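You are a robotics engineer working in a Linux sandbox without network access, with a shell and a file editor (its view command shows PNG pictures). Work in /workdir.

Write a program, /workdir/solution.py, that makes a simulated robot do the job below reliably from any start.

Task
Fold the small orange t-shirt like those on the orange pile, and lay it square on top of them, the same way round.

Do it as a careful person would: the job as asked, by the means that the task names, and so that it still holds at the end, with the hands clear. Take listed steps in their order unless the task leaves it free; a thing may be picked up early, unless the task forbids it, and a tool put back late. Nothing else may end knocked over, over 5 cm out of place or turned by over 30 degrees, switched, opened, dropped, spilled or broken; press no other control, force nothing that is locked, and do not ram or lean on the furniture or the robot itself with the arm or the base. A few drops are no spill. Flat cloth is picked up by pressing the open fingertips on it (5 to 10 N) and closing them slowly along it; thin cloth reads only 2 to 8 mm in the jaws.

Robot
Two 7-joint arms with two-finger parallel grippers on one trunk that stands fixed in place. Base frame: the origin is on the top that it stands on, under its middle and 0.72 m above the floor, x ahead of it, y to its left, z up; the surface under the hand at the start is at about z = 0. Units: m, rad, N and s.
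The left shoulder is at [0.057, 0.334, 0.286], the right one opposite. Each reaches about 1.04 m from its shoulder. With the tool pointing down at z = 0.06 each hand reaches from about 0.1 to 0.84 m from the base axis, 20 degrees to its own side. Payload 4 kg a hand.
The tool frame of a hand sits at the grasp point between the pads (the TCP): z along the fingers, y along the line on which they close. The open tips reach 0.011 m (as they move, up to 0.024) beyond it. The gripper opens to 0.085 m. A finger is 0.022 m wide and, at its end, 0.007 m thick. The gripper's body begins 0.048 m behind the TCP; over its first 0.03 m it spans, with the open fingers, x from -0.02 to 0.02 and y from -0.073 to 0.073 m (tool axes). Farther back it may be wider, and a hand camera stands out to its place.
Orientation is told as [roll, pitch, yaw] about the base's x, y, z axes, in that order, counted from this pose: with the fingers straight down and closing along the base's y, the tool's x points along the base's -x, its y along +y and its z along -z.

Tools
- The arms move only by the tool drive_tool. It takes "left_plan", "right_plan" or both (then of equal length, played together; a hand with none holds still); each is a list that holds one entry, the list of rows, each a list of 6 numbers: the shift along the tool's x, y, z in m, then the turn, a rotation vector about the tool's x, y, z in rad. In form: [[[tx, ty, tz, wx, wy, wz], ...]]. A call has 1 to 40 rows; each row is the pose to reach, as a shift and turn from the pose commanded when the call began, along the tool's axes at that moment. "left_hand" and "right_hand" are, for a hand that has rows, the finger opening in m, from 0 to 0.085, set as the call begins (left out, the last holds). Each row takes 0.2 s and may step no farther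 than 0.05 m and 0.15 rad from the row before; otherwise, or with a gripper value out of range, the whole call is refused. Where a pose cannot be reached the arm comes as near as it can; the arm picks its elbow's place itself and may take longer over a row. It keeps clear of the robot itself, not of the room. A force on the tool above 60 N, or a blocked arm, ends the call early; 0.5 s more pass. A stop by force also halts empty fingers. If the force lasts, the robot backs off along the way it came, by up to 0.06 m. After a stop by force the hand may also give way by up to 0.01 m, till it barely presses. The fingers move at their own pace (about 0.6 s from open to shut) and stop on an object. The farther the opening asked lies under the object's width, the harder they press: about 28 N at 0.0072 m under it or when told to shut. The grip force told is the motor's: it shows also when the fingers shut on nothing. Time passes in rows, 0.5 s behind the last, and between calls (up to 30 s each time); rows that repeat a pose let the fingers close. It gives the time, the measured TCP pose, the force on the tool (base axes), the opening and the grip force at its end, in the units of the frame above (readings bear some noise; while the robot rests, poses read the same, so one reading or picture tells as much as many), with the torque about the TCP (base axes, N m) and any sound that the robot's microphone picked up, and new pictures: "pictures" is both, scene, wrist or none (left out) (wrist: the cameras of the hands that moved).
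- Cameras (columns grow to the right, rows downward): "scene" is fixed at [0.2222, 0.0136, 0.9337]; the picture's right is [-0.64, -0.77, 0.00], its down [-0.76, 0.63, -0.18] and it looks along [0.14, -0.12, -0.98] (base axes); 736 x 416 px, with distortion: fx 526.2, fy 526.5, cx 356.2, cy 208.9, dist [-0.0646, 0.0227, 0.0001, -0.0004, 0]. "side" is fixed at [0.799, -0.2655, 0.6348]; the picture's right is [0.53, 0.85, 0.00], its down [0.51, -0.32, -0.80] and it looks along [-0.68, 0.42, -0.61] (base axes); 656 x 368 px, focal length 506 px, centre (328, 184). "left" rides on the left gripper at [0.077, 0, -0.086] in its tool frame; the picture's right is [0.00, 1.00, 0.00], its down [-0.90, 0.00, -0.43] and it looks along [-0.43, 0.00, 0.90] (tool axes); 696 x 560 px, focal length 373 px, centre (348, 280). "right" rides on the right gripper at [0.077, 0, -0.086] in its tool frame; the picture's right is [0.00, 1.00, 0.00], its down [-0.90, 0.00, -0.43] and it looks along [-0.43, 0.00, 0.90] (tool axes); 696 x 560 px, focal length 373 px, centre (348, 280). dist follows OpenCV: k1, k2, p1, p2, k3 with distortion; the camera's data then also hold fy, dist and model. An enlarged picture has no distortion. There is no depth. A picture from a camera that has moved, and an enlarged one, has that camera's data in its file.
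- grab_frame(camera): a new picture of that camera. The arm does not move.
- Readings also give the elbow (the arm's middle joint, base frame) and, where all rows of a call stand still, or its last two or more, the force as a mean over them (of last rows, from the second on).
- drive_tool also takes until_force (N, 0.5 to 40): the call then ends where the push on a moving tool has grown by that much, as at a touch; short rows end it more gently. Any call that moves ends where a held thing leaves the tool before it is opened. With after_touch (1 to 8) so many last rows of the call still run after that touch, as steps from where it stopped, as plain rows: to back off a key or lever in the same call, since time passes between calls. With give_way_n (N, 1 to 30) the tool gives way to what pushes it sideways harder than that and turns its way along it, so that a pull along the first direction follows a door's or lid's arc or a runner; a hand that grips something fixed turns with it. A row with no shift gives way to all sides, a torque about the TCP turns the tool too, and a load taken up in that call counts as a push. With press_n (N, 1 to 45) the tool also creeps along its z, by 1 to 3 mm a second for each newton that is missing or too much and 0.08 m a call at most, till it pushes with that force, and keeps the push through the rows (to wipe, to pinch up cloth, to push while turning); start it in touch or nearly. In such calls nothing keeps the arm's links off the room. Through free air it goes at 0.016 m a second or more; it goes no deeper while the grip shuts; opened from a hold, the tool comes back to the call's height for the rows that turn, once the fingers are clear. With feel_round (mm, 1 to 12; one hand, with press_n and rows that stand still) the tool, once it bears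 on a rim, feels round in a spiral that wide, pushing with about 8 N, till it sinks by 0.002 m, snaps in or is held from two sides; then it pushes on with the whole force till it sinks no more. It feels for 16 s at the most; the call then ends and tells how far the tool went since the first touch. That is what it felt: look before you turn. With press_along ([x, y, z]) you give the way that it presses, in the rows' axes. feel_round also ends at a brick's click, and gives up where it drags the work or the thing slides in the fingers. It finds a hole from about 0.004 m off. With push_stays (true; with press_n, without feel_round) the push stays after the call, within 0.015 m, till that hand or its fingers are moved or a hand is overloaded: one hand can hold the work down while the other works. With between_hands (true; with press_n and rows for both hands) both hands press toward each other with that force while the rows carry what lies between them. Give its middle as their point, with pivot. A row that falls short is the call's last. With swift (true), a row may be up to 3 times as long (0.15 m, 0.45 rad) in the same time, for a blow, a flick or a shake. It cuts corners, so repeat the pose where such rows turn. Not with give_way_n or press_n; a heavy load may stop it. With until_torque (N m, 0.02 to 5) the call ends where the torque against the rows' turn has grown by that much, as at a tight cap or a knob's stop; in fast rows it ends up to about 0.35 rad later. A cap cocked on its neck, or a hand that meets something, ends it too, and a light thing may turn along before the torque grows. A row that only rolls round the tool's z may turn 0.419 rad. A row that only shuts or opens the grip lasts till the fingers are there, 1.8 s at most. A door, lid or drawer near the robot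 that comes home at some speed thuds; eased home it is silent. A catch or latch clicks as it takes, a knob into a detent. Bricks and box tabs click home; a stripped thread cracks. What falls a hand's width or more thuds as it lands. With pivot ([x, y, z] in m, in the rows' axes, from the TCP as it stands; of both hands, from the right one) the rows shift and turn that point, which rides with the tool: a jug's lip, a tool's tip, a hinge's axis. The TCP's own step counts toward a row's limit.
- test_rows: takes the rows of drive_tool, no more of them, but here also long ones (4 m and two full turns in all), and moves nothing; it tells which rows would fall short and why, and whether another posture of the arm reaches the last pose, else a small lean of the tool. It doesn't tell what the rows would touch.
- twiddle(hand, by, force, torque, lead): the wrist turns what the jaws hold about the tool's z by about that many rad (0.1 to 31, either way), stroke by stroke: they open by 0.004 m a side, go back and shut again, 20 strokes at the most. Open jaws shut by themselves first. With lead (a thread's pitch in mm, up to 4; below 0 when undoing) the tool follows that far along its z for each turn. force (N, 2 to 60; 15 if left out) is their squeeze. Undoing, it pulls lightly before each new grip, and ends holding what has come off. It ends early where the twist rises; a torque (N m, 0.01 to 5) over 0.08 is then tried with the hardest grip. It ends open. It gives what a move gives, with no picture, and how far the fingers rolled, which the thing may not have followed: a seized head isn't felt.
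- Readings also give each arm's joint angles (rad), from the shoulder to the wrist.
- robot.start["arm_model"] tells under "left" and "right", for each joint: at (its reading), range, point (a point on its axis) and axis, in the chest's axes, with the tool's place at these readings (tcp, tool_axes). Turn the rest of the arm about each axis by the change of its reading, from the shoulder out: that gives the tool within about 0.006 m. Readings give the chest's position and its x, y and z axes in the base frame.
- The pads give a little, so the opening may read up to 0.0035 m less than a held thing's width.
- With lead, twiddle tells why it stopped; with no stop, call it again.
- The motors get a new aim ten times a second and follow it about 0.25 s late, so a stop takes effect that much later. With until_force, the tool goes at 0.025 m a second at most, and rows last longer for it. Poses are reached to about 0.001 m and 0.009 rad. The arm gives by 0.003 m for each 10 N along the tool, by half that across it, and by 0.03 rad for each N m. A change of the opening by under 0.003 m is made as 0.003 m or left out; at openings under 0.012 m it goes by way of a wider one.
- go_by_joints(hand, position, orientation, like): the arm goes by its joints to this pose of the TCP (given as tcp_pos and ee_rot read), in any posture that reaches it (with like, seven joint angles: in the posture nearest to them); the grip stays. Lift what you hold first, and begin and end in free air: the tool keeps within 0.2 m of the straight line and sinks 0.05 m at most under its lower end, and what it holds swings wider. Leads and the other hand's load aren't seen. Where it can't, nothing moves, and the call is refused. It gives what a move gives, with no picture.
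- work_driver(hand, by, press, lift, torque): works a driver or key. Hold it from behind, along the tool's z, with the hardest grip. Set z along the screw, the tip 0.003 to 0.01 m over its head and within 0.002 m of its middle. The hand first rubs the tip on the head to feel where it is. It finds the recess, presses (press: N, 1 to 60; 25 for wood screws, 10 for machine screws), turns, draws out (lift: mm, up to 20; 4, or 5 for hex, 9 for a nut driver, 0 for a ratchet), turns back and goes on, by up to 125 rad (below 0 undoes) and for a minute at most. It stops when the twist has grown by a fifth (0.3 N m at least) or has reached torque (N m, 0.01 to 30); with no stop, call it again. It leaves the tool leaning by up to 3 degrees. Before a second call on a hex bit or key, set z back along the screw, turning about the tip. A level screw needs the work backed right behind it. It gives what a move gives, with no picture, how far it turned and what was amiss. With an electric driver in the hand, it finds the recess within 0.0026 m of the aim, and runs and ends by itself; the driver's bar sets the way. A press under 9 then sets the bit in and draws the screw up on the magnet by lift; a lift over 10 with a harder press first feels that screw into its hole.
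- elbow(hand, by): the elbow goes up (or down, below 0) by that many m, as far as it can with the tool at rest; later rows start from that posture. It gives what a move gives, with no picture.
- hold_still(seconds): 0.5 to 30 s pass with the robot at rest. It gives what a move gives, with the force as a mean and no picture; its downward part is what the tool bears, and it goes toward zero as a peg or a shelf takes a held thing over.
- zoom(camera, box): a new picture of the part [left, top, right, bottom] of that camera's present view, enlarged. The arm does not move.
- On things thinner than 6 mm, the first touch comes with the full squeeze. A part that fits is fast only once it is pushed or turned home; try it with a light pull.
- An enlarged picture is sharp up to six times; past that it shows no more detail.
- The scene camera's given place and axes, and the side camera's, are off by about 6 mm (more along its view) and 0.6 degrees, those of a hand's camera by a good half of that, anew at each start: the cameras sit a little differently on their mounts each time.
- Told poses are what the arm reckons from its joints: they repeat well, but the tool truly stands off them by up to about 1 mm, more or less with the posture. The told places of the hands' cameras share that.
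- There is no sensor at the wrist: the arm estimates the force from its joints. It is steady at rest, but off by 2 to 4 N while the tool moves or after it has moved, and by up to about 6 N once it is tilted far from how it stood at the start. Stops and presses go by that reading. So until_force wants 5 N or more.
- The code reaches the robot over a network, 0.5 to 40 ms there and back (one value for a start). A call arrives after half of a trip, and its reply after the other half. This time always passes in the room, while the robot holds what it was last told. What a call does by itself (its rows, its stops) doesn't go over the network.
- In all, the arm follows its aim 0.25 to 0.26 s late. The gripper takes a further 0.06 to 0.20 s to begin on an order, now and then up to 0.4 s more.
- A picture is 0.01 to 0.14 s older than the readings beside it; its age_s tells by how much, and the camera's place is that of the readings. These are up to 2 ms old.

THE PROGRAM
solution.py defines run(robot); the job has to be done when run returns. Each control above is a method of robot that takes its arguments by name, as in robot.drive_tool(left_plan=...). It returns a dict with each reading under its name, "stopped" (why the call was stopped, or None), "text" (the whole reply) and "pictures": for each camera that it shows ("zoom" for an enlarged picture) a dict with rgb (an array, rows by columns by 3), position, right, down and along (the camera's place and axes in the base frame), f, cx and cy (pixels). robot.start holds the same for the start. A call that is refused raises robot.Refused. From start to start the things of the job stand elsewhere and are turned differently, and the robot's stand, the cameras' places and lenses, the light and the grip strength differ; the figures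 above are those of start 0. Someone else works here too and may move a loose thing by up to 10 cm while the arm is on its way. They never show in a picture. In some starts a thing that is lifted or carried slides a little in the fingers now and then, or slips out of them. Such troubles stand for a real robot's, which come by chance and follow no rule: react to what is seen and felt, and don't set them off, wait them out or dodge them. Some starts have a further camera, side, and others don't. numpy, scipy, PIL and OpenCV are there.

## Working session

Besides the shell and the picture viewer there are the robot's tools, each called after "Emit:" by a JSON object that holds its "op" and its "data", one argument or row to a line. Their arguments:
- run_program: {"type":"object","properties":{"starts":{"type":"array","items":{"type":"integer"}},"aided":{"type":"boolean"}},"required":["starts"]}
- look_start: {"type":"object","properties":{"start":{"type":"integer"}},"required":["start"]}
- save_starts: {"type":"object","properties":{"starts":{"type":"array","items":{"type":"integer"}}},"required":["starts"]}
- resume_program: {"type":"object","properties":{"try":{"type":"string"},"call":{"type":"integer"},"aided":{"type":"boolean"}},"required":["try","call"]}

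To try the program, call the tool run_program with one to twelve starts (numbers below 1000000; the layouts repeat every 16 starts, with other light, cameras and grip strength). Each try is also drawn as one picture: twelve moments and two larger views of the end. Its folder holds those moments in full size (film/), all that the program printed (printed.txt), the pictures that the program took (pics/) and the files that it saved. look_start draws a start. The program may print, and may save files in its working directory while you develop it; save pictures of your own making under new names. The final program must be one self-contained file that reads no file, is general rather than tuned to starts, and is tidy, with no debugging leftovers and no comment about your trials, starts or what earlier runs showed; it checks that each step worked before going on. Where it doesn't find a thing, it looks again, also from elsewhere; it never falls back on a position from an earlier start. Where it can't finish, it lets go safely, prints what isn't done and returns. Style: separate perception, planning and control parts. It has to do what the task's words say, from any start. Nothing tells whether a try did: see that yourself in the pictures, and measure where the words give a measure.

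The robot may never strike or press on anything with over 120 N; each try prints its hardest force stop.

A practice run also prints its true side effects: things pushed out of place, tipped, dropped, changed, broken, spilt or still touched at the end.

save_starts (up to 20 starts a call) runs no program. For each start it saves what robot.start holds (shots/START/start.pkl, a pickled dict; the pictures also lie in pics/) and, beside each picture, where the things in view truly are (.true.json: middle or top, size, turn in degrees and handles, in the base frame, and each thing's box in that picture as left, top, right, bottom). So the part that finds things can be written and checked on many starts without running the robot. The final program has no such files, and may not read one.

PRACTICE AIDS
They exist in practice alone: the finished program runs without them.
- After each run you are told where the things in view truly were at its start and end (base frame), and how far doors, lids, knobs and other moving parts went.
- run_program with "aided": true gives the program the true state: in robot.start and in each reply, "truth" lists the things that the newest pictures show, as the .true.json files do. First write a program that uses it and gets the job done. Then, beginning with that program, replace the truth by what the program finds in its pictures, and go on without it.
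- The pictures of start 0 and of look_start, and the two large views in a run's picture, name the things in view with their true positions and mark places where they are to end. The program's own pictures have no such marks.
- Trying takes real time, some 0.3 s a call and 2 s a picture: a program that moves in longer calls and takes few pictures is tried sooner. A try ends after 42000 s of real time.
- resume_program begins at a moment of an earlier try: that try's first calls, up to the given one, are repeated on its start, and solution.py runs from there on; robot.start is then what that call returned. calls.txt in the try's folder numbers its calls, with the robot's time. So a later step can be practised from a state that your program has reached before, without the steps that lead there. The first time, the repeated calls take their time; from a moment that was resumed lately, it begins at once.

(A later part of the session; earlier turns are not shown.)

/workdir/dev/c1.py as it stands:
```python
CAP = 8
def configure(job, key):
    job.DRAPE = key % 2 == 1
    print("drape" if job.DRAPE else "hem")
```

```bash
cd /workdir/dev; ls; wc -l s*.py wrap.py c1.py; cat mk.sh
```

```text
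c1.py
data.py
e1.py
e2.py
e3.py
e4.py
e5.py
ed.py
fake.py
fakerun.py
kin.py
lib.py
lib0.py
mk.sh
mont.py
old
op.py
p_ctl0.py
p_fit.py
p_head.py
p_kin.py
p_start.py
rl.py
s1_geo.py
s2_see.py
s3_arm.py
s4_plan.py
s5_act.py
show.py
sim.py
stack.py
t1.py
t10.py
t11.py
t12.py
t13.py
t14.py
t15.py
t2.py
t3.py
t4.py
t5.py
t6.py
t7.py
t8.py
t9.py
tfit.py
viz.py
wrap.py
  195 s1_geo.py
  311 s2_see.py
  319 s3_arm.py
  236 s4_plan.py
  360 s5_act.py
   32 show.py
  133 sim.py
    3 stack.py
   78 wrap.py
    4 c1.py
 1671 total
#!/bin/bash
# mk.sh [extra dev files]: builds solution.py
cd /workdir/dev && cat s1_geo.py s2_see.py s3_arm.py s4_plan.py s5_act.py "$@" > ../solution.py
```

```bash
cd /workdir/dev; cat s1_geo.py; cat s2_see.py
```

```text
"""Folds the loose t-shirt like those on the pile and lays it on top of them.

The shirt is lifted and laid out until it lies flat on its face. Its sides are then folded in, its hem is
brought up to its shoulders, and the packet is turned over onto the pile. Every step begins with a fresh
look, and the look decides which step comes next.
"""
import itertools
from collections import namedtuple
from functools import partial

import cv2
import numpy as np
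from scipy import ndimage
from scipy.spatial.transform import Rotation

HANDS = ("left", "right")
OTHER = {"left": "right", "right": "left"}
TOOL_DOWN = np.diag([-1.0, 1.0, -1.0])
TIP = 0.024          # how far the shut fingertips reach beyond the TCP
MIRROR = np.array([-1.0, 1.0])


class Setback(Exception):
    """A step did not go as planned; the job goes on from a fresh look."""


# =========================================================================== geometry

def norm(v):
    return np.linalg.norm(v, axis=-1)


def unit(v):
    return np.asarray(v, float) / max(np.linalg.norm(v), 1e-9)


def heading(angle):
    return np.stack([np.cos(angle), np.sin(angle)], -1)


def angle_of(v):
    return np.arctan2(v[..., 1], v[..., 0])


def left_of(v):
    return np.array([-v[1], v[0]])


def wrap(angle):
    return (angle + np.pi) % (2 * np.pi) - np.pi


def excess(value, limit):
    return np.maximum(0, value - limit)


def at_height(xy, z):
    xy = np.asarray(xy)[..., :2]
    return np.concatenate([xy, np.full(xy.shape[:-1] + (1,), z)], -1)


def evenly(polygon, spacing):
    """Points at even distances round a closed polygon."""
    closed = np.vstack([polygon, polygon[:1]])
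    run = np.r_[0, np.cumsum(norm(np.diff(closed, axis=0)))]
    at = np.linspace(0, run[-1], max(8, int(run[-1] / spacing)), endpoint=False)
    return np.stack([np.interp(at, run, closed[:, i]) for i in (0, 1)], 1)


def disc(radius, spacing):
    """Points of a grid that fill a disc round the origin."""
    steps = np.arange(-int(radius / spacing), int(radius / spacing) + 1) * spacing
    points = np.array(list(itertools.product(steps, steps)))
    return points[norm(points) <= radius]


def sample(field, cells):
    """Values of a grid at places given in (row, column)."""
    flat = cells.astype(np.float32).reshape(-1, 2)
    grid = np.resize(flat, ((len(flat) + 1023) // 1024, 1024, 2))
    values = cv2.remap(field, grid[..., 1], grid[..., 0], cv2.INTER_LINEAR, borderMode=cv2.BORDER_REPLICATE)
    return values.ravel()[:len(flat)].reshape(cells.shape[:-1])


def behind_balls(origin, rays, centres, radii):
    """Which unit rays from the origin meet one of the balls."""
    away = norm(centres - origin)
    apart = away > radii + 0.015
    limits = np.sqrt(away[apart] ** 2 - radii[apart] ** 2)
    return (rays @ (centres[apart] - origin).T > limits).any(-1)


class Frame:
    """A place and a turn on the table. On a shirt, x runs across it and y from its collar toward its hem."""

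    def __init__(self, origin, angle):
        self.origin, self.angle = np.asarray(origin, float), float(angle)
        self.axes = heading(np.array([angle, angle + np.pi / 2]))

    def place(self, points):
        return np.asarray(points) @ self.axes + self.origin

    def local(self, points):
        return (np.asarray(points) - self.origin) @ self.axes.T


class Way:
    """A pose of the fingertips. At yaw 0 the fingers close along y and the camera stands out to -x;
    `lean` is the level direction toward which the fingers point, with the angle as its length.
    `step` is the longest row on the way to this pose."""

    def __init__(self, xy, z, yaw, lean=(0.0, 0.0), step=0.045):
        self.tip, self.yaw = np.array([xy[0], xy[1], z], float), float(yaw)
        self.lean, self.step = np.asarray(lean, float), step

    @classmethod
    def of_tool(cls, tcp, axes):
        fingers = axes[:, 2]
        lean = unit(fingers[:2]) * np.arccos(np.clip(-fingers[2], -1, 1))
        upright = Rotation.from_rotvec([lean[1], -lean[0], 0]).as_matrix().T @ axes
        tip = tcp + TIP * fingers
        return cls(tip, tip[2], angle_of(-upright[:2, 0]), lean)

    def but(self, xy=None, z=None, yaw=None, lean=None, step=None):
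        return Way(self.tip if xy is None else xy, self.tip[2] if z is None else z,
                   self.yaw if yaw is None else yaw, self.lean if lean is None else lean, step or self.step)

    def toward(self, other, share):
        tip = self.tip + share * (other.tip - self.tip)
        return Way(tip, tip[2], self.yaw + share * (other.yaw - self.yaw),
                   self.lean + share * (other.lean - self.lean))

    def rows_to(self, other):
        lean, spin = norm(other.lean - self.lean), abs(other.yaw - self.yaw)
        shift = norm(other.tip - self.tip) + TIP * lean
        turn = np.hypot(spin, lean) + 0.3 * min(lean, spin)
        return max(1, int(np.ceil(max(shift / other.step, turn / 0.14))))


def tool_poses(ways):
    """TCP positions and tool axes of a list of poses."""
    lean = np.array([[w.lean[1], -w.lean[0], 0.0] for w in ways])
    spin = np.array([[0.0, 0.0, w.yaw] for w in ways])
    axes = (Rotation.from_rotvec(lean) * Rotation.from_rotvec(spin)).as_matrix() @ TOOL_DOWN
    return np.array([w.tip for w in ways]) - TIP * axes[:, :, 2], axes


def in_rows(routes):
    """Cuts routes of equal length, each beginning with its starting pose, into rows played together."""
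    rows = {hand: [] for hand in routes}
    for k in range(1, len(next(iter(routes.values())))):
        count = max(route[k - 1].rows_to(route[k]) for route in routes.values())
        for hand, route in routes.items():
            rows[hand] += [route[k - 1].toward(route[k], (i + 1) / count) for i in range(count)]
    return rows


def fingertip_drop(opening):
    """How much less far the fingertips reach at this opening than when shut."""
    swing = (opening / 2 - 0.0053) / 0.057
    return 0.057 * (1 - np.sqrt(1 - swing ** 2))


class Shape:
    """A region of the plane given by its outline, with its signed distance (below 0 inside)."""
    CELL = 0.002

    def __init__(self, outline):
        outline = np.asarray(outline, float)
        area = cv2.contourArea(outline.astype(np.float32), oriented=True)
        self.outline, self.area = (outline, area) if area > 0 else (outline[::-1], -area)
        self.corner = outline.min(0) - 0.1
        mask = np.zeros(((outline.max(0) + 0.1 - self.corner) / self.CELL).astype(int), np.uint8)
        cv2.fillPoly(mask, [np.round((outline - self.corner)[:, ::-1] / self.CELL * 16).astype(np.int32)], 1, shift=4)
        self.middle = self.corner + np.argwhere(mask).mean(0) * self.CELL
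        field = ndimage.distance_transform_edt(1 - mask) - ndimage.distance_transform_edt(mask)
        self.field = (ndimage.gaussian_filter(field - 0.5 * np.sign(field) + 0.5, 0.7) * self.CELL).astype(np.float32)

    def distance(self, points):
        return sample(self.field, (np.asarray(points) - self.corner) / self.CELL)

    def sides(self, tolerance, hull=False):
        """The outline as straight pieces (start, end), counter-clockwise."""
        points = self.outline.astype(np.float32)
        points = cv2.approxPolyDP(cv2.convexHull(points) if hull else points, tolerance, True)[:, 0].astype(float)
        return list(zip(points, np.roll(points, -1, 0)))

    def tips(self):
        """The corners that stand out: (point, outward direction, sharpness from 0.5 to 1)."""
        edge, ring = evenly(self.outline, 0.004), heading(np.linspace(0, 2 * np.pi, 48, endpoint=False))
        outside = np.mean([np.clip(0.5 + self.distance(edge[:, None] + r * ring) / 0.008, 0, 1)
                           for r in (0.02, 0.035, 0.05)], 0)
        sharpness = outside.mean(1)
        peaks = (sharpness == ndimage.maximum_filter1d(sharpness, 21, mode="wrap")) & (sharpness > 0.52)
        return [(edge[i], unit(outside[i] @ ring), sharpness[i]) for i in np.flatnonzero(peaks)]


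# =========================================================================== perception: pictures

UNSEEN, THING, TABLE, CLOTH, WHITE = range(5)
CELL, MAP_CORNER, MAP_SIZE = 0.002, np.array([-0.4, -0.9]), (650, 900)
MAP = (MAP_CORNER + CELL * np.moveaxis(np.indices(MAP_SIZE), 0, -1)).astype(np.float32)


def distance_to(mask):
    """How many cells each cell lies from the mask."""
    return cv2.distanceTransform((~mask).astype(np.uint8), cv2.DIST_L2, 5)


def map_mask(polygon):
    mask = np.zeros(MAP_SIZE, np.uint8)
    cv2.fillPoly(mask, [np.round((polygon - MAP_CORNER)[:, ::-1] / CELL).astype(np.int32)], 1)
    return mask > 0


def label_pixels(rgb, hidden):
    """Sorts pixels by how their colour differs from the table's, which is the cool one in the picture."""
    colour = cv2.GaussianBlur(rgb.astype(np.float32), (0, 0), 0.8) + 4
    red, yellow = np.moveaxis(np.log(colour[..., :2] / colour[..., 1:]), -1, 0)
    warmth = cv2.GaussianBlur(red + yellow, (0, 0), 1.5)
    cool = (warmth < 0.3) & (colour[..., 1] > 40) & ~hidden
    if cool.sum() < 2000:
        return np.full(hidden.shape, UNSEEN, np.uint8)
    red, yellow = red - np.percentile(red[cool], 35), yellow - np.median(yellow[cool])
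    parts = ndimage.label(ndimage.binary_opening((red > 0.53) & (yellow > 0.3) & ~hidden))[0]
    core, around = np.zeros_like(hidden), np.zeros_like(hidden)
    for index in np.flatnonzero(np.bincount(parts.ravel())[1:] > 300) + 1:
        part = parts == index
        ring = (np.abs(distance_to(part) - 18) < 12) & (parts == 0) & ~hidden
        if 0.58 < red[part].mean() < 0.97 and cool[ring].sum() > 0.45 * ring.sum() + 100:
            core, around = core | part, around | (ring & cool)
    if not core.any():
        return np.full(hidden.shape, UNSEEN, np.uint8)
    table, away = np.median(colour[around], 0), distance_to(core)
    white = (colour[..., 0] > max(0.85 * np.median(colour[core][:, 0]), 1.35 * table[0])) & (yellow < 0.33)
    white = ndimage.binary_opening(white & (red > np.median(red[around]) + 0.1))
    labels = np.full(hidden.shape, THING, np.uint8)
    labels[(warmth < np.median(warmth[around]) + 0.11) & (colour[..., 1] > 0.35 * table[1])] = TABLE
    labels[white & (away < 20)] = WHITE
    labels[(red > np.median(red[core]) - 0.26) & (yellow > 0.25) & (away < 4)] = CLOTH
    labels[hidden] = UNSEEN
    return labels


class View:
    """One picture with its pixels labelled; what the robot itself hides counts as unseen."""

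    def __init__(self, picture, centres, radii):
        self.picture, self.position = picture, np.array(picture["position"], float)
        self.axes = np.array([picture[name] for name in ("right", "down", "along")], float)
        rows, columns = picture["rgb"].shape[:2]
        v, u = np.mgrid[1.5:rows:4, 1.5:columns:4]
        rays = at_height(np.stack([u - picture["cx"], v - picture["cy"]], -1), picture["f"]) @ self.axes
        hidden = behind_balls(self.position, rays / norm(rays)[..., None], centres, radii)
        self.labels = label_pixels(picture["rgb"], np.kron(hidden, np.ones((4, 4)))[:rows, :columns] > 0)

    def labels_at(self, points, z):
        """The labels of a grid of points on the level at this height."""
        picture = self.picture
        seen = (at_height(points, z) - self.position) @ self.axes.T
        depth = np.maximum(seen[..., 2], 1e-3)
        x, y = np.clip(seen[..., 0] / depth, -1.2, 1.2), np.clip(seen[..., 1] / depth, -1.2, 1.2)
        if picture.get("dist") is not None:
            k1, k2, p1, p2, k3 = (list(picture["dist"]) + [0.0] * 5)[:5]
            r = x * x + y * y
            radial = 1 + r * (k1 + r * (k2 + r * k3))
            x, y = (x * radial + 2 * p1 * x * y + p2 * (r + 2 * x * x),
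                    y * radial + p1 * (r + 2 * y * y) + 2 * p2 * x * y)
        u = np.where(seen[..., 2] > 0.02, picture["cx"] + picture["f"] * x, -9)
        v = picture["cy"] + picture.get("fy", picture["f"]) * y
        return cv2.remap(self.labels, u.astype(np.float32), v.astype(np.float32), cv2.INTER_NEAREST)

    def onto_level(self, points, z):
        """Where points are seen to lie on the level at this height."""
        rays = points - self.position
        return (self.position + rays * (z - self.position[2]) / rays[..., 2:])[..., :2]


def from_above(views, z=0.004, pile=None):
    """A map of labels from some views, the first ones counting first. The pile's cloth is left out."""
    labels = np.zeros(MAP_SIZE, np.uint8)
    for view in views:
        seen = view.labels_at(MAP, z)
        if pile is not None:
            rim = pile.box.rim(0.012)
            shadow = np.vstack([rim, view.onto_level(at_height(rim, pile.top), z)]).astype(np.float32)
            seen[map_mask(cv2.convexHull(shadow)[:, 0]) & (seen >= CLOTH)] = THING
        labels = np.where(labels == UNSEEN, seen, labels)
    return labels


class Patch:
    """A piece of orange cloth on a map: its shape, where it runs out of sight and where its print shows."""

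    def __init__(self, cells, labels):
        self.shape = Shape(MAP_CORNER + CELL * cells)
        self.cut = MAP_CORNER + CELL * cells[distance_to(labels == UNSEEN)[tuple(cells.T)] < 3]
        self.whole = len(self.cut) < 4
        inside = map_mask(self.shape.outline)
        marks, count = ndimage.label(inside & (labels != CLOTH) & (labels != UNSEEN))
        white = ndimage.sum(labels == WHITE, marks, np.arange(1, count + 1)) * CELL ** 2
        shows = count > 0 and white.max() > 1e-4
        self.print_at = MAP[marks == 1 + np.argmax(white)].mean(0).astype(float) if shows else None


def patches_on(labels, parted=False):
    """The pieces of cloth on a map, the largest first. With `parted`, those that only touch count as two."""
    cloth = labels == CLOTH
    near_print = distance_to((labels == WHITE) & (distance_to(cloth) < 3)) < 18
    closed = distance_to(distance_to(cloth) > 18) > 18
    mask = ndimage.binary_opening(ndimage.binary_fill_holes(cloth | (closed & near_print)), iterations=2)
    if parted:
        cores = ndimage.label(distance_to(~mask) > 0.06 / CELL)[0]
        nearest = cores[tuple(ndimage.distance_transform_edt(cores == 0, return_indices=True)[1])]
        mask &= ndimage.maximum_filter(nearest, 3) == ndimage.minimum_filter(nearest, 3)
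    outlines = cv2.findContours(mask.astype(np.uint8), cv2.RETR_EXTERNAL, cv2.CHAIN_APPROX_NONE)[0]
    outlines = sorted(outlines, key=cv2.contourArea, reverse=True)[:4]
    return [Patch(o[:, 0, ::-1], labels) for o in outlines if cv2.contourArea(o) * CELL ** 2 > 0.004]


class TableTop:
    """Where the table is known to be free, but for the shirt itself."""

    def __init__(self):
        self.free, self.field = np.zeros(MAP_SIZE, bool), None

    def update(self, labels, shirt=None):
        free = labels == TABLE
        if shirt is not None:
            free |= distance_to(map_mask(shirt.shape.outline)) < 6
        self.free = np.where(labels == UNSEEN, self.free, free)
        smooth = cv2.medianBlur(self.free.astype(np.uint8), 9) > 0
        self.field = (distance_to(~smooth) - distance_to(smooth)) * np.float32(CELL)

    def room(self, points):
        """How far points are from anything else and from the table's edge; below 0 where it is not free."""
        return sample(self.field, (np.asarray(points) - MAP_CORNER) / CELL)


# =========================================================================== perception: folded shirts

class Box:
    """The rectangle that a folded shirt fills. Its frame lies at the middle of the collar end."""
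    COLLAR = 0.012       # how far the collar's tips stand out of that end

    def __init__(self, shape, angle):
        edge = evenly(shape.outline, 0.003)
        directions = angle_of(np.roll(edge, -6, 0) - np.roll(edge, 6, 0))
        for window in (0.35, 0.2, 0.12, 0.12):
            off = wrap(4 * (directions - angle)) / 4
            angle += np.average(off, weights=np.exp(-(off / window) ** 2) + 1e-9)
        frame, steps = Frame(shape.middle, angle), np.arange(-0.32, 0.32, 0.001)
        inside = shape.distance(frame.place(np.stack(np.meshgrid(steps, steps, indexing="ij"), -1))) < 0
        (left, right), (top, bottom) = self.usual_ends(inside.T, steps), self.usual_ends(inside, steps)
        self.frame = Frame(frame.place([(left + right) / 2, top - self.COLLAR]), angle)
        self.width, self.length = right - left, bottom - top + self.COLLAR
        self.middle = self.frame.place([0, self.length / 2])
        self.filled = float(np.mean(shape.distance(evenly(self.rim(-0.018), 0.005)) < 0))
        outside = self.beyond(edge)
        self.stray, self.sticks_out = edge[np.argmax(outside)], float(outside.max())

    @staticmethod
    def usual_ends(lines, steps):
        lines = lines[lines.sum(1) > 0.6 * np.percentile(lines.sum(1)[lines.any(1)], 70)]
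        return np.median(steps[lines.argmax(1)]), np.median(steps[::-1][lines[:, ::-1].argmax(1)])

    def rim(self, margin=0.0):
        x = self.width / 2 + margin
        top = -margin + (self.COLLAR if margin < 0 else 0)
        return self.frame.place([[-x, top], [x, top], [x, self.length + margin], [-x, self.length + margin]])

    def beyond(self, points):
        """How far points lie outside."""
        half = np.array([self.width, self.length]) / 2
        return (np.abs(self.frame.local(points) - [0, half[1]]) - half).max(-1)


def folded_box(patch):
    """The box of a folded shirt whose print shows, or None if the patch is no such thing."""
    if patch.print_at is None:
        return None
    corners = cv2.boxPoints(cv2.minAreaRect(patch.shape.outline.astype(np.float32))).astype(float)
    along = max(corners[1] - corners[0], corners[2] - corners[1], key=norm)
    along *= np.sign(along @ (patch.print_at - patch.shape.middle)) or 1
    box = Box(patch.shape, angle_of(along) - np.pi / 2)
    return box if box.filled > 0.85 and box.sticks_out < 0.04 and box.length < 0.32 else None


class Pile:
    """The pile of folded shirts, measured from two views taken side by side."""

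    def __init__(self, views, near):
        prints = [self.patch(view, 0.0, near).print_at for view in views]
        if any(point is None for point in prints):
            raise Setback("the print on the pile does not show")
        slopes = [(view.position[:2] - point) / view.position[2] for view, point in zip(views, prints)]
        apart = slopes[0] - slopes[1]
        self.top = float(np.clip((prints[1] - prints[0]) @ apart / (apart @ apart), 0.01, 0.2))
        self.print_at = prints[0] + self.top * slopes[0]
        self.seen = self.patch(views[0], self.top - 0.01, near)
        self.box = folded_box(self.seen)

    @staticmethod
    def patch(view, z, near):
        found = [p for p in patches_on(from_above([view], z), parted=True) if norm(p.shape.middle - near) < 0.2]
        if not found:
            raise Setback("the pile is not where it was")
        return min(found, key=lambda p: norm(p.shape.middle - near) + (p.print_at is None))


# =========================================================================== perception: the loose shirt

# The shirt's pattern, in m: across from its middle, and down from the collar's tips.
HALF_PATTERN = [(0.0, 0.016), (0.03, 0.012), (0.052, 0.0), (0.066, 0.011), (0.155, 0.049), (0.2, 0.069),
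                (0.25, 0.1), (0.2, 0.184), (0.16, 0.172), (0.157, 0.433)]
PATTERN = np.array(HALF_PATTERN + [(-x, y) for x, y in HALF_PATTERN[:0:-1]])
LENGTH, HALF_WIDTH = 0.433, 0.158
PRINT_AT = np.array([0.0, 0.145])
FLAT = Shape(PATTERN)
RIM = evenly(FLAT.outline, 0.005)
COLLAR_RIM = RIM[(np.abs(RIM[:, 0]) < 0.1) & (RIM[:, 1] < 0.1)]
HEM_RIM = RIM[RIM[:, 1] > LENGTH - 0.06]
BODY_RIM = RIM[(np.abs(RIM[:, 0]) < 0.13) | (RIM[:, 1] > 0.2)]


def fitted(shape, rim, frame, reach=0.012):
    """The frame, near the given one, in which these points of a rim lie best on the outline."""
    for scale in np.geomspace(reach, 0.005, 8):
        points = frame.place(rim)
        slope = np.stack([shape.distance(points + d) - shape.distance(points - d) for d in 0.002 * np.eye(2)], 1) / 0.004
        middle, off = points.mean(0), shape.distance(points)
        lever = (points - middle)[:, ::-1] * MIRROR
        weights = 1 / (1 + (off / scale) ** 2)
        rates = np.column_stack([slope, (lever * slope).sum(1)]) * weights[:, None]
        step = np.linalg.solve(rates.T @ rates + np.diag([0.3, 0.3, 0.003]), -rates.T @ (off * weights))
        frame = Frame(Frame(middle + step[:2], step[2]).place(frame.origin - middle), frame.angle + step[2])
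    return frame


def agreement(shape, points, tolerance):
    """The share of the points that lie on the outline."""
    return np.exp(-(shape.distance(points) / tolerance) ** 2).mean(-1)


def onto_outline(shape, point, direction, reach):
    """Where a line that comes from outside along this direction meets the outline near the point, or None."""
    line = point + np.outer(np.arange(-reach, reach, 0.001), direction)
    inside = shape.distance(line) < 0
    return line[np.argmax(inside)] if inside.any() and not inside[0] else None


# A part of the shirt that shows in its outline: how sure that is, the pattern's frame there, and two spots by which
# to take it, on the table and on the pattern.
Part = namedtuple("Part", "score frame spots points")


def find_collar(shape):
    """The collar with the shoulders on either side of it."""
    edge = evenly(shape.outline, 0.004)
    before, after = np.roll(edge, 14, 0), np.roll(edge, -14, 0)
    frames = [Frame((a + b) / 2, angle_of(b - a)) for a, b in zip(before, after)]
    rough = agreement(shape, np.array([frame.place(COLLAR_RIM - [0, 0.003]) for frame in frames]), 0.007)
    peaks = np.flatnonzero(rough == ndimage.maximum_filter1d(rough, 15, mode="wrap"))
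    found = []
    for i in peaks[np.argsort(-rough[peaks])][:5]:
        frame = fitted(shape, COLLAR_RIM, frames[i], 0.007)
        notch, *tips = shape.distance(frame.place([[0, 0.008], [-0.05, 0.008], [0.05, 0.008]]))
        score = agreement(shape, frame.place(COLLAR_RIM), 0.004) * np.clip((notch - max(tips)) / 0.007, 0, 1)
        shoulders = [shoulder_spot(shape, frame, side) for side in (-1, 1)]
        if all(shoulders):
            spots, points = (np.array(part) for part in zip(*shoulders))
            found.append(Part(score * np.interp(np.abs(points[:, 0]).mean(), (0.08, 0.13), (0.6, 1)), frame, spots, points))
    return max(found, key=lambda part: part.score, default=Part(0.0, None, None, None))


def shoulder_spot(shape, frame, side):
    """The spot just inside a shoulder's edge, as far from the collar as that edge runs true; and its pattern point."""
    found = []
    for x in np.arange(0.08, 0.165, 0.01):
        point = np.array([side * x, np.interp(x, *np.transpose(HALF_PATTERN[:6]))])
        edge = onto_outline(shape, frame.place(point), frame.axes[1], 0.008 + 0.3 * (x - 0.06))
        if edge is None:
            break
        found.append((edge + 0.009 * frame.axes[1], point + [0, 0.009]))
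    return found[max(0, len(found) - 3)] if found else None


def find_hem(shape):
    """The hem with its two corners."""
    found = []
    for (a, _, _), (b, _, _) in itertools.permutations(shape.tips(), 2):
        frame = Frame(Frame((a + b) / 2, angle_of(b - a)).place([0, -LENGTH]), angle_of(b - a))
        if abs(norm(b - a) - 2 * HALF_WIDTH + 0.01) < 0.035 and frame.local(shape.middle)[1] < LENGTH - 0.08:
            frame = fitted(shape, HEM_RIM, frame)
            points = np.array([[-1], [1]]) * [HALF_WIDTH - 0.014, 0] + [0, LENGTH - 0.008]
            corners = [corner_spot(shape, frame, point) for point in points]
            score = agreement(shape, frame.place(HEM_RIM), 0.012) * min(fit for _, fit in corners)
            found.append(Part(score, frame, np.array([spot for spot, _ in corners]), points))
    return max(found, key=lambda part: part.score, default=Part(0.0, None, None, None))


def corner_spot(shape, frame, point):
    """Where a point of the pattern lies when the rim near it is fitted by itself, and how well that fits."""
    rim = RIM[norm(RIM - point) < 0.05]
    frame = fitted(shape, rim, frame, 0.02)
    return frame.place(point), agreement(shape, frame.place(rim), 0.006)
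```

```bash
cd /workdir/dev; cat s3_arm.py
```

```text
# =========================================================================== planning: the arms

HAND_BALLS = (((0, 0, -0.24), 0.05), ((0, 0, -0.17), 0.05), ((0, 0, -0.11), 0.048), ((0, 0.035, -0.06), 0.032),
              ((0, -0.035, -0.06), 0.032), ((0, 0, 0), 0.022), ((0.077, 0, -0.095), 0.035),
              ((0.06, 0.025, -0.16), 0.035), ((0.06, -0.025, -0.16), 0.035))
POST_BALLS = [((0, 0, 0.02), 0.055), ((0.035, 0, 0.075), 0.045), ((-0.03, 0, 0.075), 0.05)] + [
    ((-0.25 * z, 0, z), 0.028) for z in np.arange(0.12, 0.9, 0.05)]


class Arm:
    """Kinematics of one arm, for many postures at once."""

    def __init__(self, start, hand):
        model = start["arm_model"][hand]
        chest, axes = np.array(start["chest position"]), np.array(start["chest axes"])
        self.zero, self.limits = np.array(model["at"]), np.array(model["range"])
        self.points = np.array(model["point"]) @ axes + chest
        self.axes = np.array([unit(a) for a in np.array(model["axis"]) @ axes])
        self.tcp = np.array(model["tcp"]) @ axes + chest
        self.tool = (np.array(model["tool_axes"]) @ axes).T
        self.cross = np.array([np.cross(np.eye(3), a) for a in self.axes])
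        self.shoulder = self.points[1]
        self.side = np.sign(self.shoulder[1])

    def forward(self, q):
        """TCP, tool axes, joint points and joint axes."""
        turn, shift = np.broadcast_to(np.eye(3), (len(q), 3, 3)), np.zeros((len(q), 3))
        points, axes = [], []
        for i in range(7):
            point = turn @ self.points[i] + shift
            points.append(point)
            axes.append(turn @ self.axes[i])
            d = (q[:, i] - self.zero[i])[:, None, None]
            turn = turn @ (np.eye(3) + np.sin(d) * self.cross[i] + (1 - np.cos(d)) * (self.cross[i] @ self.cross[i]))
            shift = point - turn @ self.points[i]
        return turn @ self.tcp + shift, turn @ self.tool, np.stack(points, 1), np.stack(axes, 1)

    def solve(self, q, tcp, tool, rounds):
        """Least joint steps toward a pose, within the limits; gives the postures and their misses."""
        low, high = self.limits[:, 0] + 0.02, self.limits[:, 1] - 0.02
        for k in range(rounds + 1):
            place, now, points, axes = self.forward(q)
            error = np.hstack([tcp - place, Rotation.from_matrix(tool @ now.transpose(0, 2, 1)).as_rotvec()])
            miss = norm(error[:, :3]) + 0.2 * norm(error[:, 3:])
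            if k == rounds:
                return q, miss
            jacobian = np.concatenate([np.cross(axes, place[:, None] - points), axes], 2)
            for _ in range(2):
                square = jacobian.transpose(0, 2, 1) @ jacobian + 1e-4 * np.eye(6)
                step = (jacobian @ np.linalg.solve(square, error[..., None]))[..., 0]
                stuck = ((q <= low) & (step < 0)) | ((q >= high) & (step > 0))
                if not stuck.any():
                    break
                jacobian = jacobian * ~stuck[..., None]
            step /= np.maximum(1, np.abs(step).max(1, keepdims=True) / 0.6)
            q = np.clip(q + step, low, high)

    def postures(self, way):
        """Different elbow-up postures that reach a pose."""
        tcp, tool = tool_poses([way])
        bearing = -self.side * angle_of(tcp[0] - self.shoulder)
        seeds = np.array([[bearing + 1.2 * swing, 0.5, swing, 1.7, -0.4 * swing, 1.1, roll]
                          for swing in (-1.7, -1.2, -0.8, -0.4, 0.0, 0.5, 1.0) for roll in (-2.2, 0.0, 2.2)])
        seeds[:, 0] = wrap(seeds[:, 0])
        q, miss = self.solve(np.clip(seeds, *self.limits.T), tcp, tool, 16)
        q = q[miss < 0.002]
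        return q[np.unique(np.round(q / 0.3), axis=0, return_index=True)[1]]

    def follow(self, q, rows):
        """Postures along the rows (posture, row, joint) and a cost that grows near the limits."""
        track, worst = [], np.zeros(len(q))
        for tcp, tool in zip(*tool_poses(rows)):
            new, miss = self.solve(q, tcp, tool, 2)
            worst = np.maximum(worst, miss + 0.02 * excess(np.abs(new - q).max(1), 0.45))
            track.append(new)
            q = new
        track = np.stack(track, 1)
        room = np.minimum(track - self.limits[:, 0], self.limits[:, 1] - track).min(1)
        return track, 13 * (excess(0.3, room) ** 2).sum(1) + 1000 * excess(worst, 0.002)

    def leans(self, tip, leans):
        """A rough cost of reaching a point with each of these leans, and points along the arm (lean, point, 3)."""
        upper, fore = norm(self.points[3] - self.shoulder), norm(self.points[5] - self.points[3])
        angle = norm(leans)[:, None]
        fingers = np.hstack([leans * np.sinc(angle / np.pi), -np.cos(angle)])
        wrist = tip - (norm(self.tcp - self.points[5]) + TIP) * fingers
        reach = norm(wrist - self.shoulder)[:, None]
        out = (wrist - self.shoulder) / reach
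        up = [0.0, 0.0, 1.0] - out[:, 2:] * out
        along = np.minimum(upper, (upper ** 2 + reach ** 2 - fore ** 2) / (2 * reach))
        elbow = self.shoulder + along * out + np.sqrt(excess(upper ** 2, along ** 2)) * up / norm(up)[:, None]
        bend = np.arccos(np.clip(((wrist - elbow) * fingers).sum(1) / norm(wrist - elbow), -1, 1))
        strain = (excess(reach[:, 0], 0.69) + excess(0.275, reach[:, 0]) + 0.3 * excess(bend, 1.75)
                  + excess(0.08, norm((wrist - self.shoulder)[:, :2])))
        points = [tip - 0.12 * fingers, tip - 0.22 * fingers] + [wrist + s * (elbow - wrist) for s in (0, 0.3, 0.6, 1)]
        return 60 * strain + 2 * angle[:, 0] + 2 * angle[:, 0] ** 2, np.stack(points, 1)

    def body(self, q):
        """Balls that cover the arm and its hand: centres (..., ball, 3) and radii."""
        tcp, tool, points, _ = self.forward(q.reshape(-1, 7))
        shoulder, elbow, wrist = points[:, 1], points[:, 3], points[:, 5]
        balls = [(shoulder + s * (elbow - shoulder), 0.055) for s in (0.3, 0.55, 0.8, 1.0)]
        balls += [(elbow + s * (wrist - elbow), 0.052) for s in (0.25, 0.5, 0.75, 1.0)]
        balls += [(tcp + tool @ np.array(offset), radius) for offset, radius in HAND_BALLS]
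        centres = np.stack([b[0] for b in balls], 1)
        return centres.reshape(q.shape[:-1] + centres.shape[1:]), np.array([b[1] for b in balls])


HOVER = 0.15         # the height from which a hand comes down on cloth
OPEN, BITE = 0.085, 0.032
LEANS = disc(1.05, 0.06)
GAZE = unit([-0.19, 0.0, 0.98])      # the middle of what a hand's camera sees past the fingers, in tool axes
EYE, EYE_AXES = np.array([0.077, 0.0, -0.086]), np.array([[0.0, 1.0, 0.0], [-0.9, 0.0, -0.43], [-0.43, 0.0, 0.9]])


def least_gap(centres, radii, other_centres, other_radii):
    """The least gap between two sets of balls at each moment."""
    return (norm(centres[..., :, None, :] - other_centres[..., None, :, :])
            - radii[:, None] - other_radii).min((-1, -2))


def crowding(gap):
    return (excess(0.025, gap) / 0.012) ** 2


# Routes by hand from a pinch to a release, with their cost and, if any, a function for the cost of later steps.
Candidate = namedtuple("Candidate", "cost routes sequel", defaults=[None])


class Plan:
    """Routes for the hands, and the postures in which to begin them. Each route runs: clear of the other hand,
    over the spot, pinch, ..., release, up, clear of the other hand."""

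    def __init__(self, cost, routes, postures):
        self.cost, self.postures = cost, postures
        self.approach, self.over, self.pinch, self.release = (
            {hand: route[k] for hand, route in routes.items()} for k in (0, 1, 2, -3))
        self.carry = {hand: route[3:-2] for hand, route in routes.items()}
        self.retreat = {hand: route[-2:] for hand, route in routes.items()}


class Planner:
    """Finds postures and leans with which the arms can follow routes and keep clear of the robot."""
    FEASIBLE = 8.0

    def __init__(self, start):
        self.arms = {hand: Arm(start, hand) for hand in HANDS}
        fixed = POST_BALLS + [(at_height(arm.shoulder, z), 0.055) for arm in self.arms.values()
                              for z in (0.03, 0.09, 0.15, 0.21, 0.27)]
        self.fixed = np.array([ball[0] for ball in fixed], float), np.array([ball[1] for ball in fixed])
        self.post = tuple(part[:len(POST_BALLS)] for part in self.fixed)

    def balls(self, joints, openings):
        """Balls that cover all of the robot that can get into a picture."""
        parts = [self.fixed]
        for hand, arm in self.arms.items():
            centres, radii = arm.body(joints[hand])
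            tcp, tool = arm.forward(joints[hand][None])[:2]
            fingers = np.array([(0, side * (openings[hand] / 2 + out), z, radius) for side in (-1, 1) for out, z, radius
                                in ((0.004, 0.008, 0.016), (0.006, -0.006, 0.017), (0.008, -0.022, 0.02))])
            solid = radii > 0.025
            parts += [(centres[solid], radii[solid]), (tcp[0] + fingers[:, :3] @ tool[0].T, fingers[:, 3])]
        return np.vstack([part[0] for part in parts]), np.concatenate([part[1] for part in parts])

    def strain(self, hand, points):
        """A rough cost of pinching cloth at these points."""
        away = norm(points - self.arms[hand].shoulder[:2])
        return ((excess(0.26, away) / 0.05) ** 2 + (excess(away, 0.68) / 0.07) ** 2
                + (excess(0.135, norm(points - [0.03, 0.0])) / 0.02) ** 2 + (excess(0.0, points[..., 0]) / 0.05) ** 2)

    def pair_strain(self, left, right):
        crossed = excess(right[..., 1] - left[..., 1], 0) / (0.3 * norm(left - right))
        return self.strain("left", left) + self.strain("right", right) + crossed ** 2

    def posture_cost(self, hand, track):
        """Cost of the arm's nearness to the robot's fixed parts and to the table, and its balls."""
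        centres, radii = self.arms[hand].body(track)
        gap = least_gap(centres[..., 2:, :], radii[2:], *self.fixed).min(1)
        low = excess(0.45, centres[..., 3, 2].min(1)) + excess(0.18, centres[..., 7, 2].min(1))
        return crowding(gap) + 10 * low, centres, radii

    def options(self, hand, rows, now):
        """The best few ways to follow rows, with the hand either way round: (cost, flip, posture, balls)."""
        arm, found = self.arms[hand], []
        for flip in (0.0, np.pi):
            flipped = [way.but(yaw=way.yaw + flip) for way in rows]
            postures = arm.postures(flipped[0])
            if len(postures):
                track, cost = arm.follow(postures, flipped)
                extra, centres, radii = self.posture_cost(hand, track[:, ::2])
                cost += extra + 0.05 * np.abs(postures - now).max(1)
                found += [(cost[i], flip, postures[i], (centres[i], radii)) for i in np.argsort(cost)[:6]]
        return [option for option in found if option[0] < self.FEASIBLE]

    def leaning(self, ways, pinching=False):
        """Poses for one or both hands with the least leans that bring them into reach and keep the arms apart.
        For a pinch, both fingers stay level."""
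        shortlists = []
        for hand, way in ways.items():
            leans = np.outer(np.arange(-10, 11) * 0.06, heading(way.yaw)) if pinching else LEANS
            cost, points = self.arms[hand].leans(way.tip, leans)
            few = np.argsort(cost)[:70]
            cost = cost[few] + crowding(least_gap(points[few], np.full(6, 0.05), *self.post))
            shortlists.append((leans[few], cost, points[few]))
        if len(ways) == 1 or norm(ways["left"].tip - ways["right"].tip) > 0.45:
            picks = [np.argmin(cost) for _, cost, _ in shortlists]
        else:
            (_, cost_a, points_a), (_, cost_b, points_b) = shortlists
            gap = least_gap(points_a[:, None], np.full(6, 0.055), points_b[None], np.full(6, 0.055))
            picks = np.unravel_index(np.argmin(cost_a[:, None] + cost_b + crowding(gap - 0.015)), gap.shape)
        return {hand: way.but(lean=leans[pick])
                for (hand, way), (leans, _, _), pick in zip(ways.items(), shortlists, picks)}

    def rising(self, ways):
        """The poses over the hands' places: straight above them, and from there clear of each other."""
        above = {hand: way.but(z=HOVER + excess(way.tip[2], 0.03)) for hand, way in ways.items()}
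        if len(ways) == 1:
            return [above, above]
        apart = {hand: (way.tip - ways[OTHER[hand]].tip)[:2] for hand, way in ways.items()}
        return [above, self.leaning({hand: way.but(xy=way.tip[:2] + unit(apart[hand]) * excess(0.28, norm(apart[hand])) / 2)
                                     for hand, way in above.items()})]

    def plan(self, routes, joints):
        stations = [self.leaning(dict(zip(routes, ways)), k == 0) for k, ways in enumerate(zip(*routes.values()))]
        stations = self.rising(stations[0])[::-1] + stations + self.rising(stations[-1])
        routes = {hand: [station[hand] for station in stations] for hand in routes}
        rows, choices = in_rows({hand: route[:1] + route for hand, route in routes.items()}), []
        for hand in HANDS:
            if hand in rows:
                choices.append(self.options(hand, rows[hand], joints[hand]))
            else:
                posture = self.parked(hand, joints)[1]
                choices.append([(0.0, 0.0, posture, self.arms[hand].body(posture))])
            if not choices[-1]:
                return None
        cost, pair = min(((a[0] + b[0] + crowding(least_gap(*a[3], *b[3]).min()), (a, b))
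                          for a, b in itertools.product(*choices)), key=lambda choice: choice[0])
        chosen = dict(zip(HANDS, pair))
        cost += sum(2 * norm(route[2].lean) for route in routes.values())
        routes = {hand: [way.but(yaw=way.yaw + chosen[hand][1]) for way in route] for hand, route in routes.items()}
        return Plan(cost, routes, {hand: chosen[hand][2] for hand in HANDS}) if cost < self.FEASIBLE else None

    def best(self, candidates, joints):
        """The best plan among candidates, or None."""
        best, found = None, 0
        for candidate in sorted(candidates, key=lambda candidate: candidate.cost)[:50]:
            if best and (candidate.cost + 0.4 > best.cost or found > 9):
                break
            plan = self.plan(candidate.routes, joints)
            if plan:
                found += 1
                plan.cost += candidate.cost
                if candidate.sequel and (best is None or plan.cost < best.cost):
                    plan.cost += candidate.sequel()
                best = plan if best is None or plan.cost < best.cost else best
        return best

    def nearest(self, hand, way, now):
        """The best posture for one pose: (cost, posture)."""
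        arm = self.arms[hand]
        postures = arm.postures(way)
        if not len(postures):
            return np.inf, now
        cost = (arm.follow(postures, [way])[1] + self.posture_cost(hand, postures[:, None])[0]
                + 0.1 * np.abs(postures - now).max(1) + 0.02 * np.abs(postures - now).sum(1))
        return cost.min(), postures[np.argmin(cost)]

    def parked(self, hand, joints):
        """A pose out of the other hand's way, and its posture."""
        arm = self.arms[hand]
        spot = arm.shoulder[:2] + [0.29, 0.12 * arm.side]
        tcp, tool = arm.forward(joints[hand][None])[:2]
        now = Way.of_tool(tcp[0], tool[0])
        if norm(now.tip - at_height(spot, 0.28)) < 0.03:
            return now, joints[hand]
        ways = [Way(spot, 0.28, now.yaw + turn) for turn in (0.0, -1.2, 1.2)]
        costs, postures = zip(*[self.nearest(hand, way, joints[hand]) for way in ways])
        return ways[np.argmin(costs)], postures[np.argmin(costs)]

    def viewpoint(self, wanted, height, joints, not_from=()):
        """The hand that can best look at these points of the table, and goals (pose, posture) for both hands."""
        spot, found = (wanted.min(0) + wanted.max(0)) / 2, []
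        rest = {hand: self.parked(hand, joints) for hand in HANDS}
        for hand, yaw in itertools.product(HANDS, np.arange(8) * np.pi / 4):
            way = Way(spot, height, yaw)
            for _ in range(8):
                way = self.leaning({hand: way})[hand]
                (tcp,), (tool,) = tool_poses([way])
                eye, gaze = tcp + tool @ EYE, tool @ GAZE
                miss = spot - (eye - gaze * eye[2] / min(gaze[2], -0.3))[:2]
                way = way.but(xy=way.tip[:2] + 0.5 * miss)
            cost, posture = self.nearest(hand, way, joints[hand])
            goals = {**rest, hand: (way, posture)}
            postures = {name: goal[1] for name, goal in goals.items()}
            rays = at_height(wanted, 0.0) - eye
            x, y, z = EYE_AXES @ tool.T @ rays.T
            lost = (np.abs(x) > 0.88 * z) | (y < -0.72 * z) | (y > 0.7 * z) | behind_balls(
                eye, rays / norm(rays)[:, None], *self.balls(postures, dict.fromkeys(HANDS, OPEN)))
            gap = least_gap(*self.arms["left"].body(postures["left"]), *self.arms["right"].body(postures["right"]))
            cost += 15 * lost.mean() + 4 * (norm(eye[:2] - spot) / eye[2]) ** 2 + crowding(gap)
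            found.append((cost + sum(20 * excess(0.15, norm(eye - used)) for used in not_from), hand, goals))
        return min(found, key=lambda choice: choice[0])[1:]

    def sequence(self, goals, joints):
        """Moves (hand, pose, posture) that bring both arms to their goals and keep them clear of each other."""
        aside = {hand: self.parked(hand, joints) for hand in HANDS}
        found = []
        for parked in ((), HANDS[:1], HANDS[1:], HANDS, HANDS[::-1]):
            for order in (HANDS, HANDS[::-1]):
                moves = [(hand, *aside[hand]) for hand in parked] + [(hand, *goals[hand]) for hand in order]
                now, gap = dict(joints), 0.02
                for hand, _, posture in moves:
                    track = now[hand] + np.linspace(0, 1, 20)[2:, None] * (posture - now[hand])
                    other = self.arms[OTHER[hand]].body(now[OTHER[hand]])
                    gap = min(gap, least_gap(*self.arms[hand].body(track), *other).min())
                    now[hand] = posture
                found.append((0.003 * len(parked) - gap, moves))
        return min(found, key=lambda choice: choice[0])[1]
```

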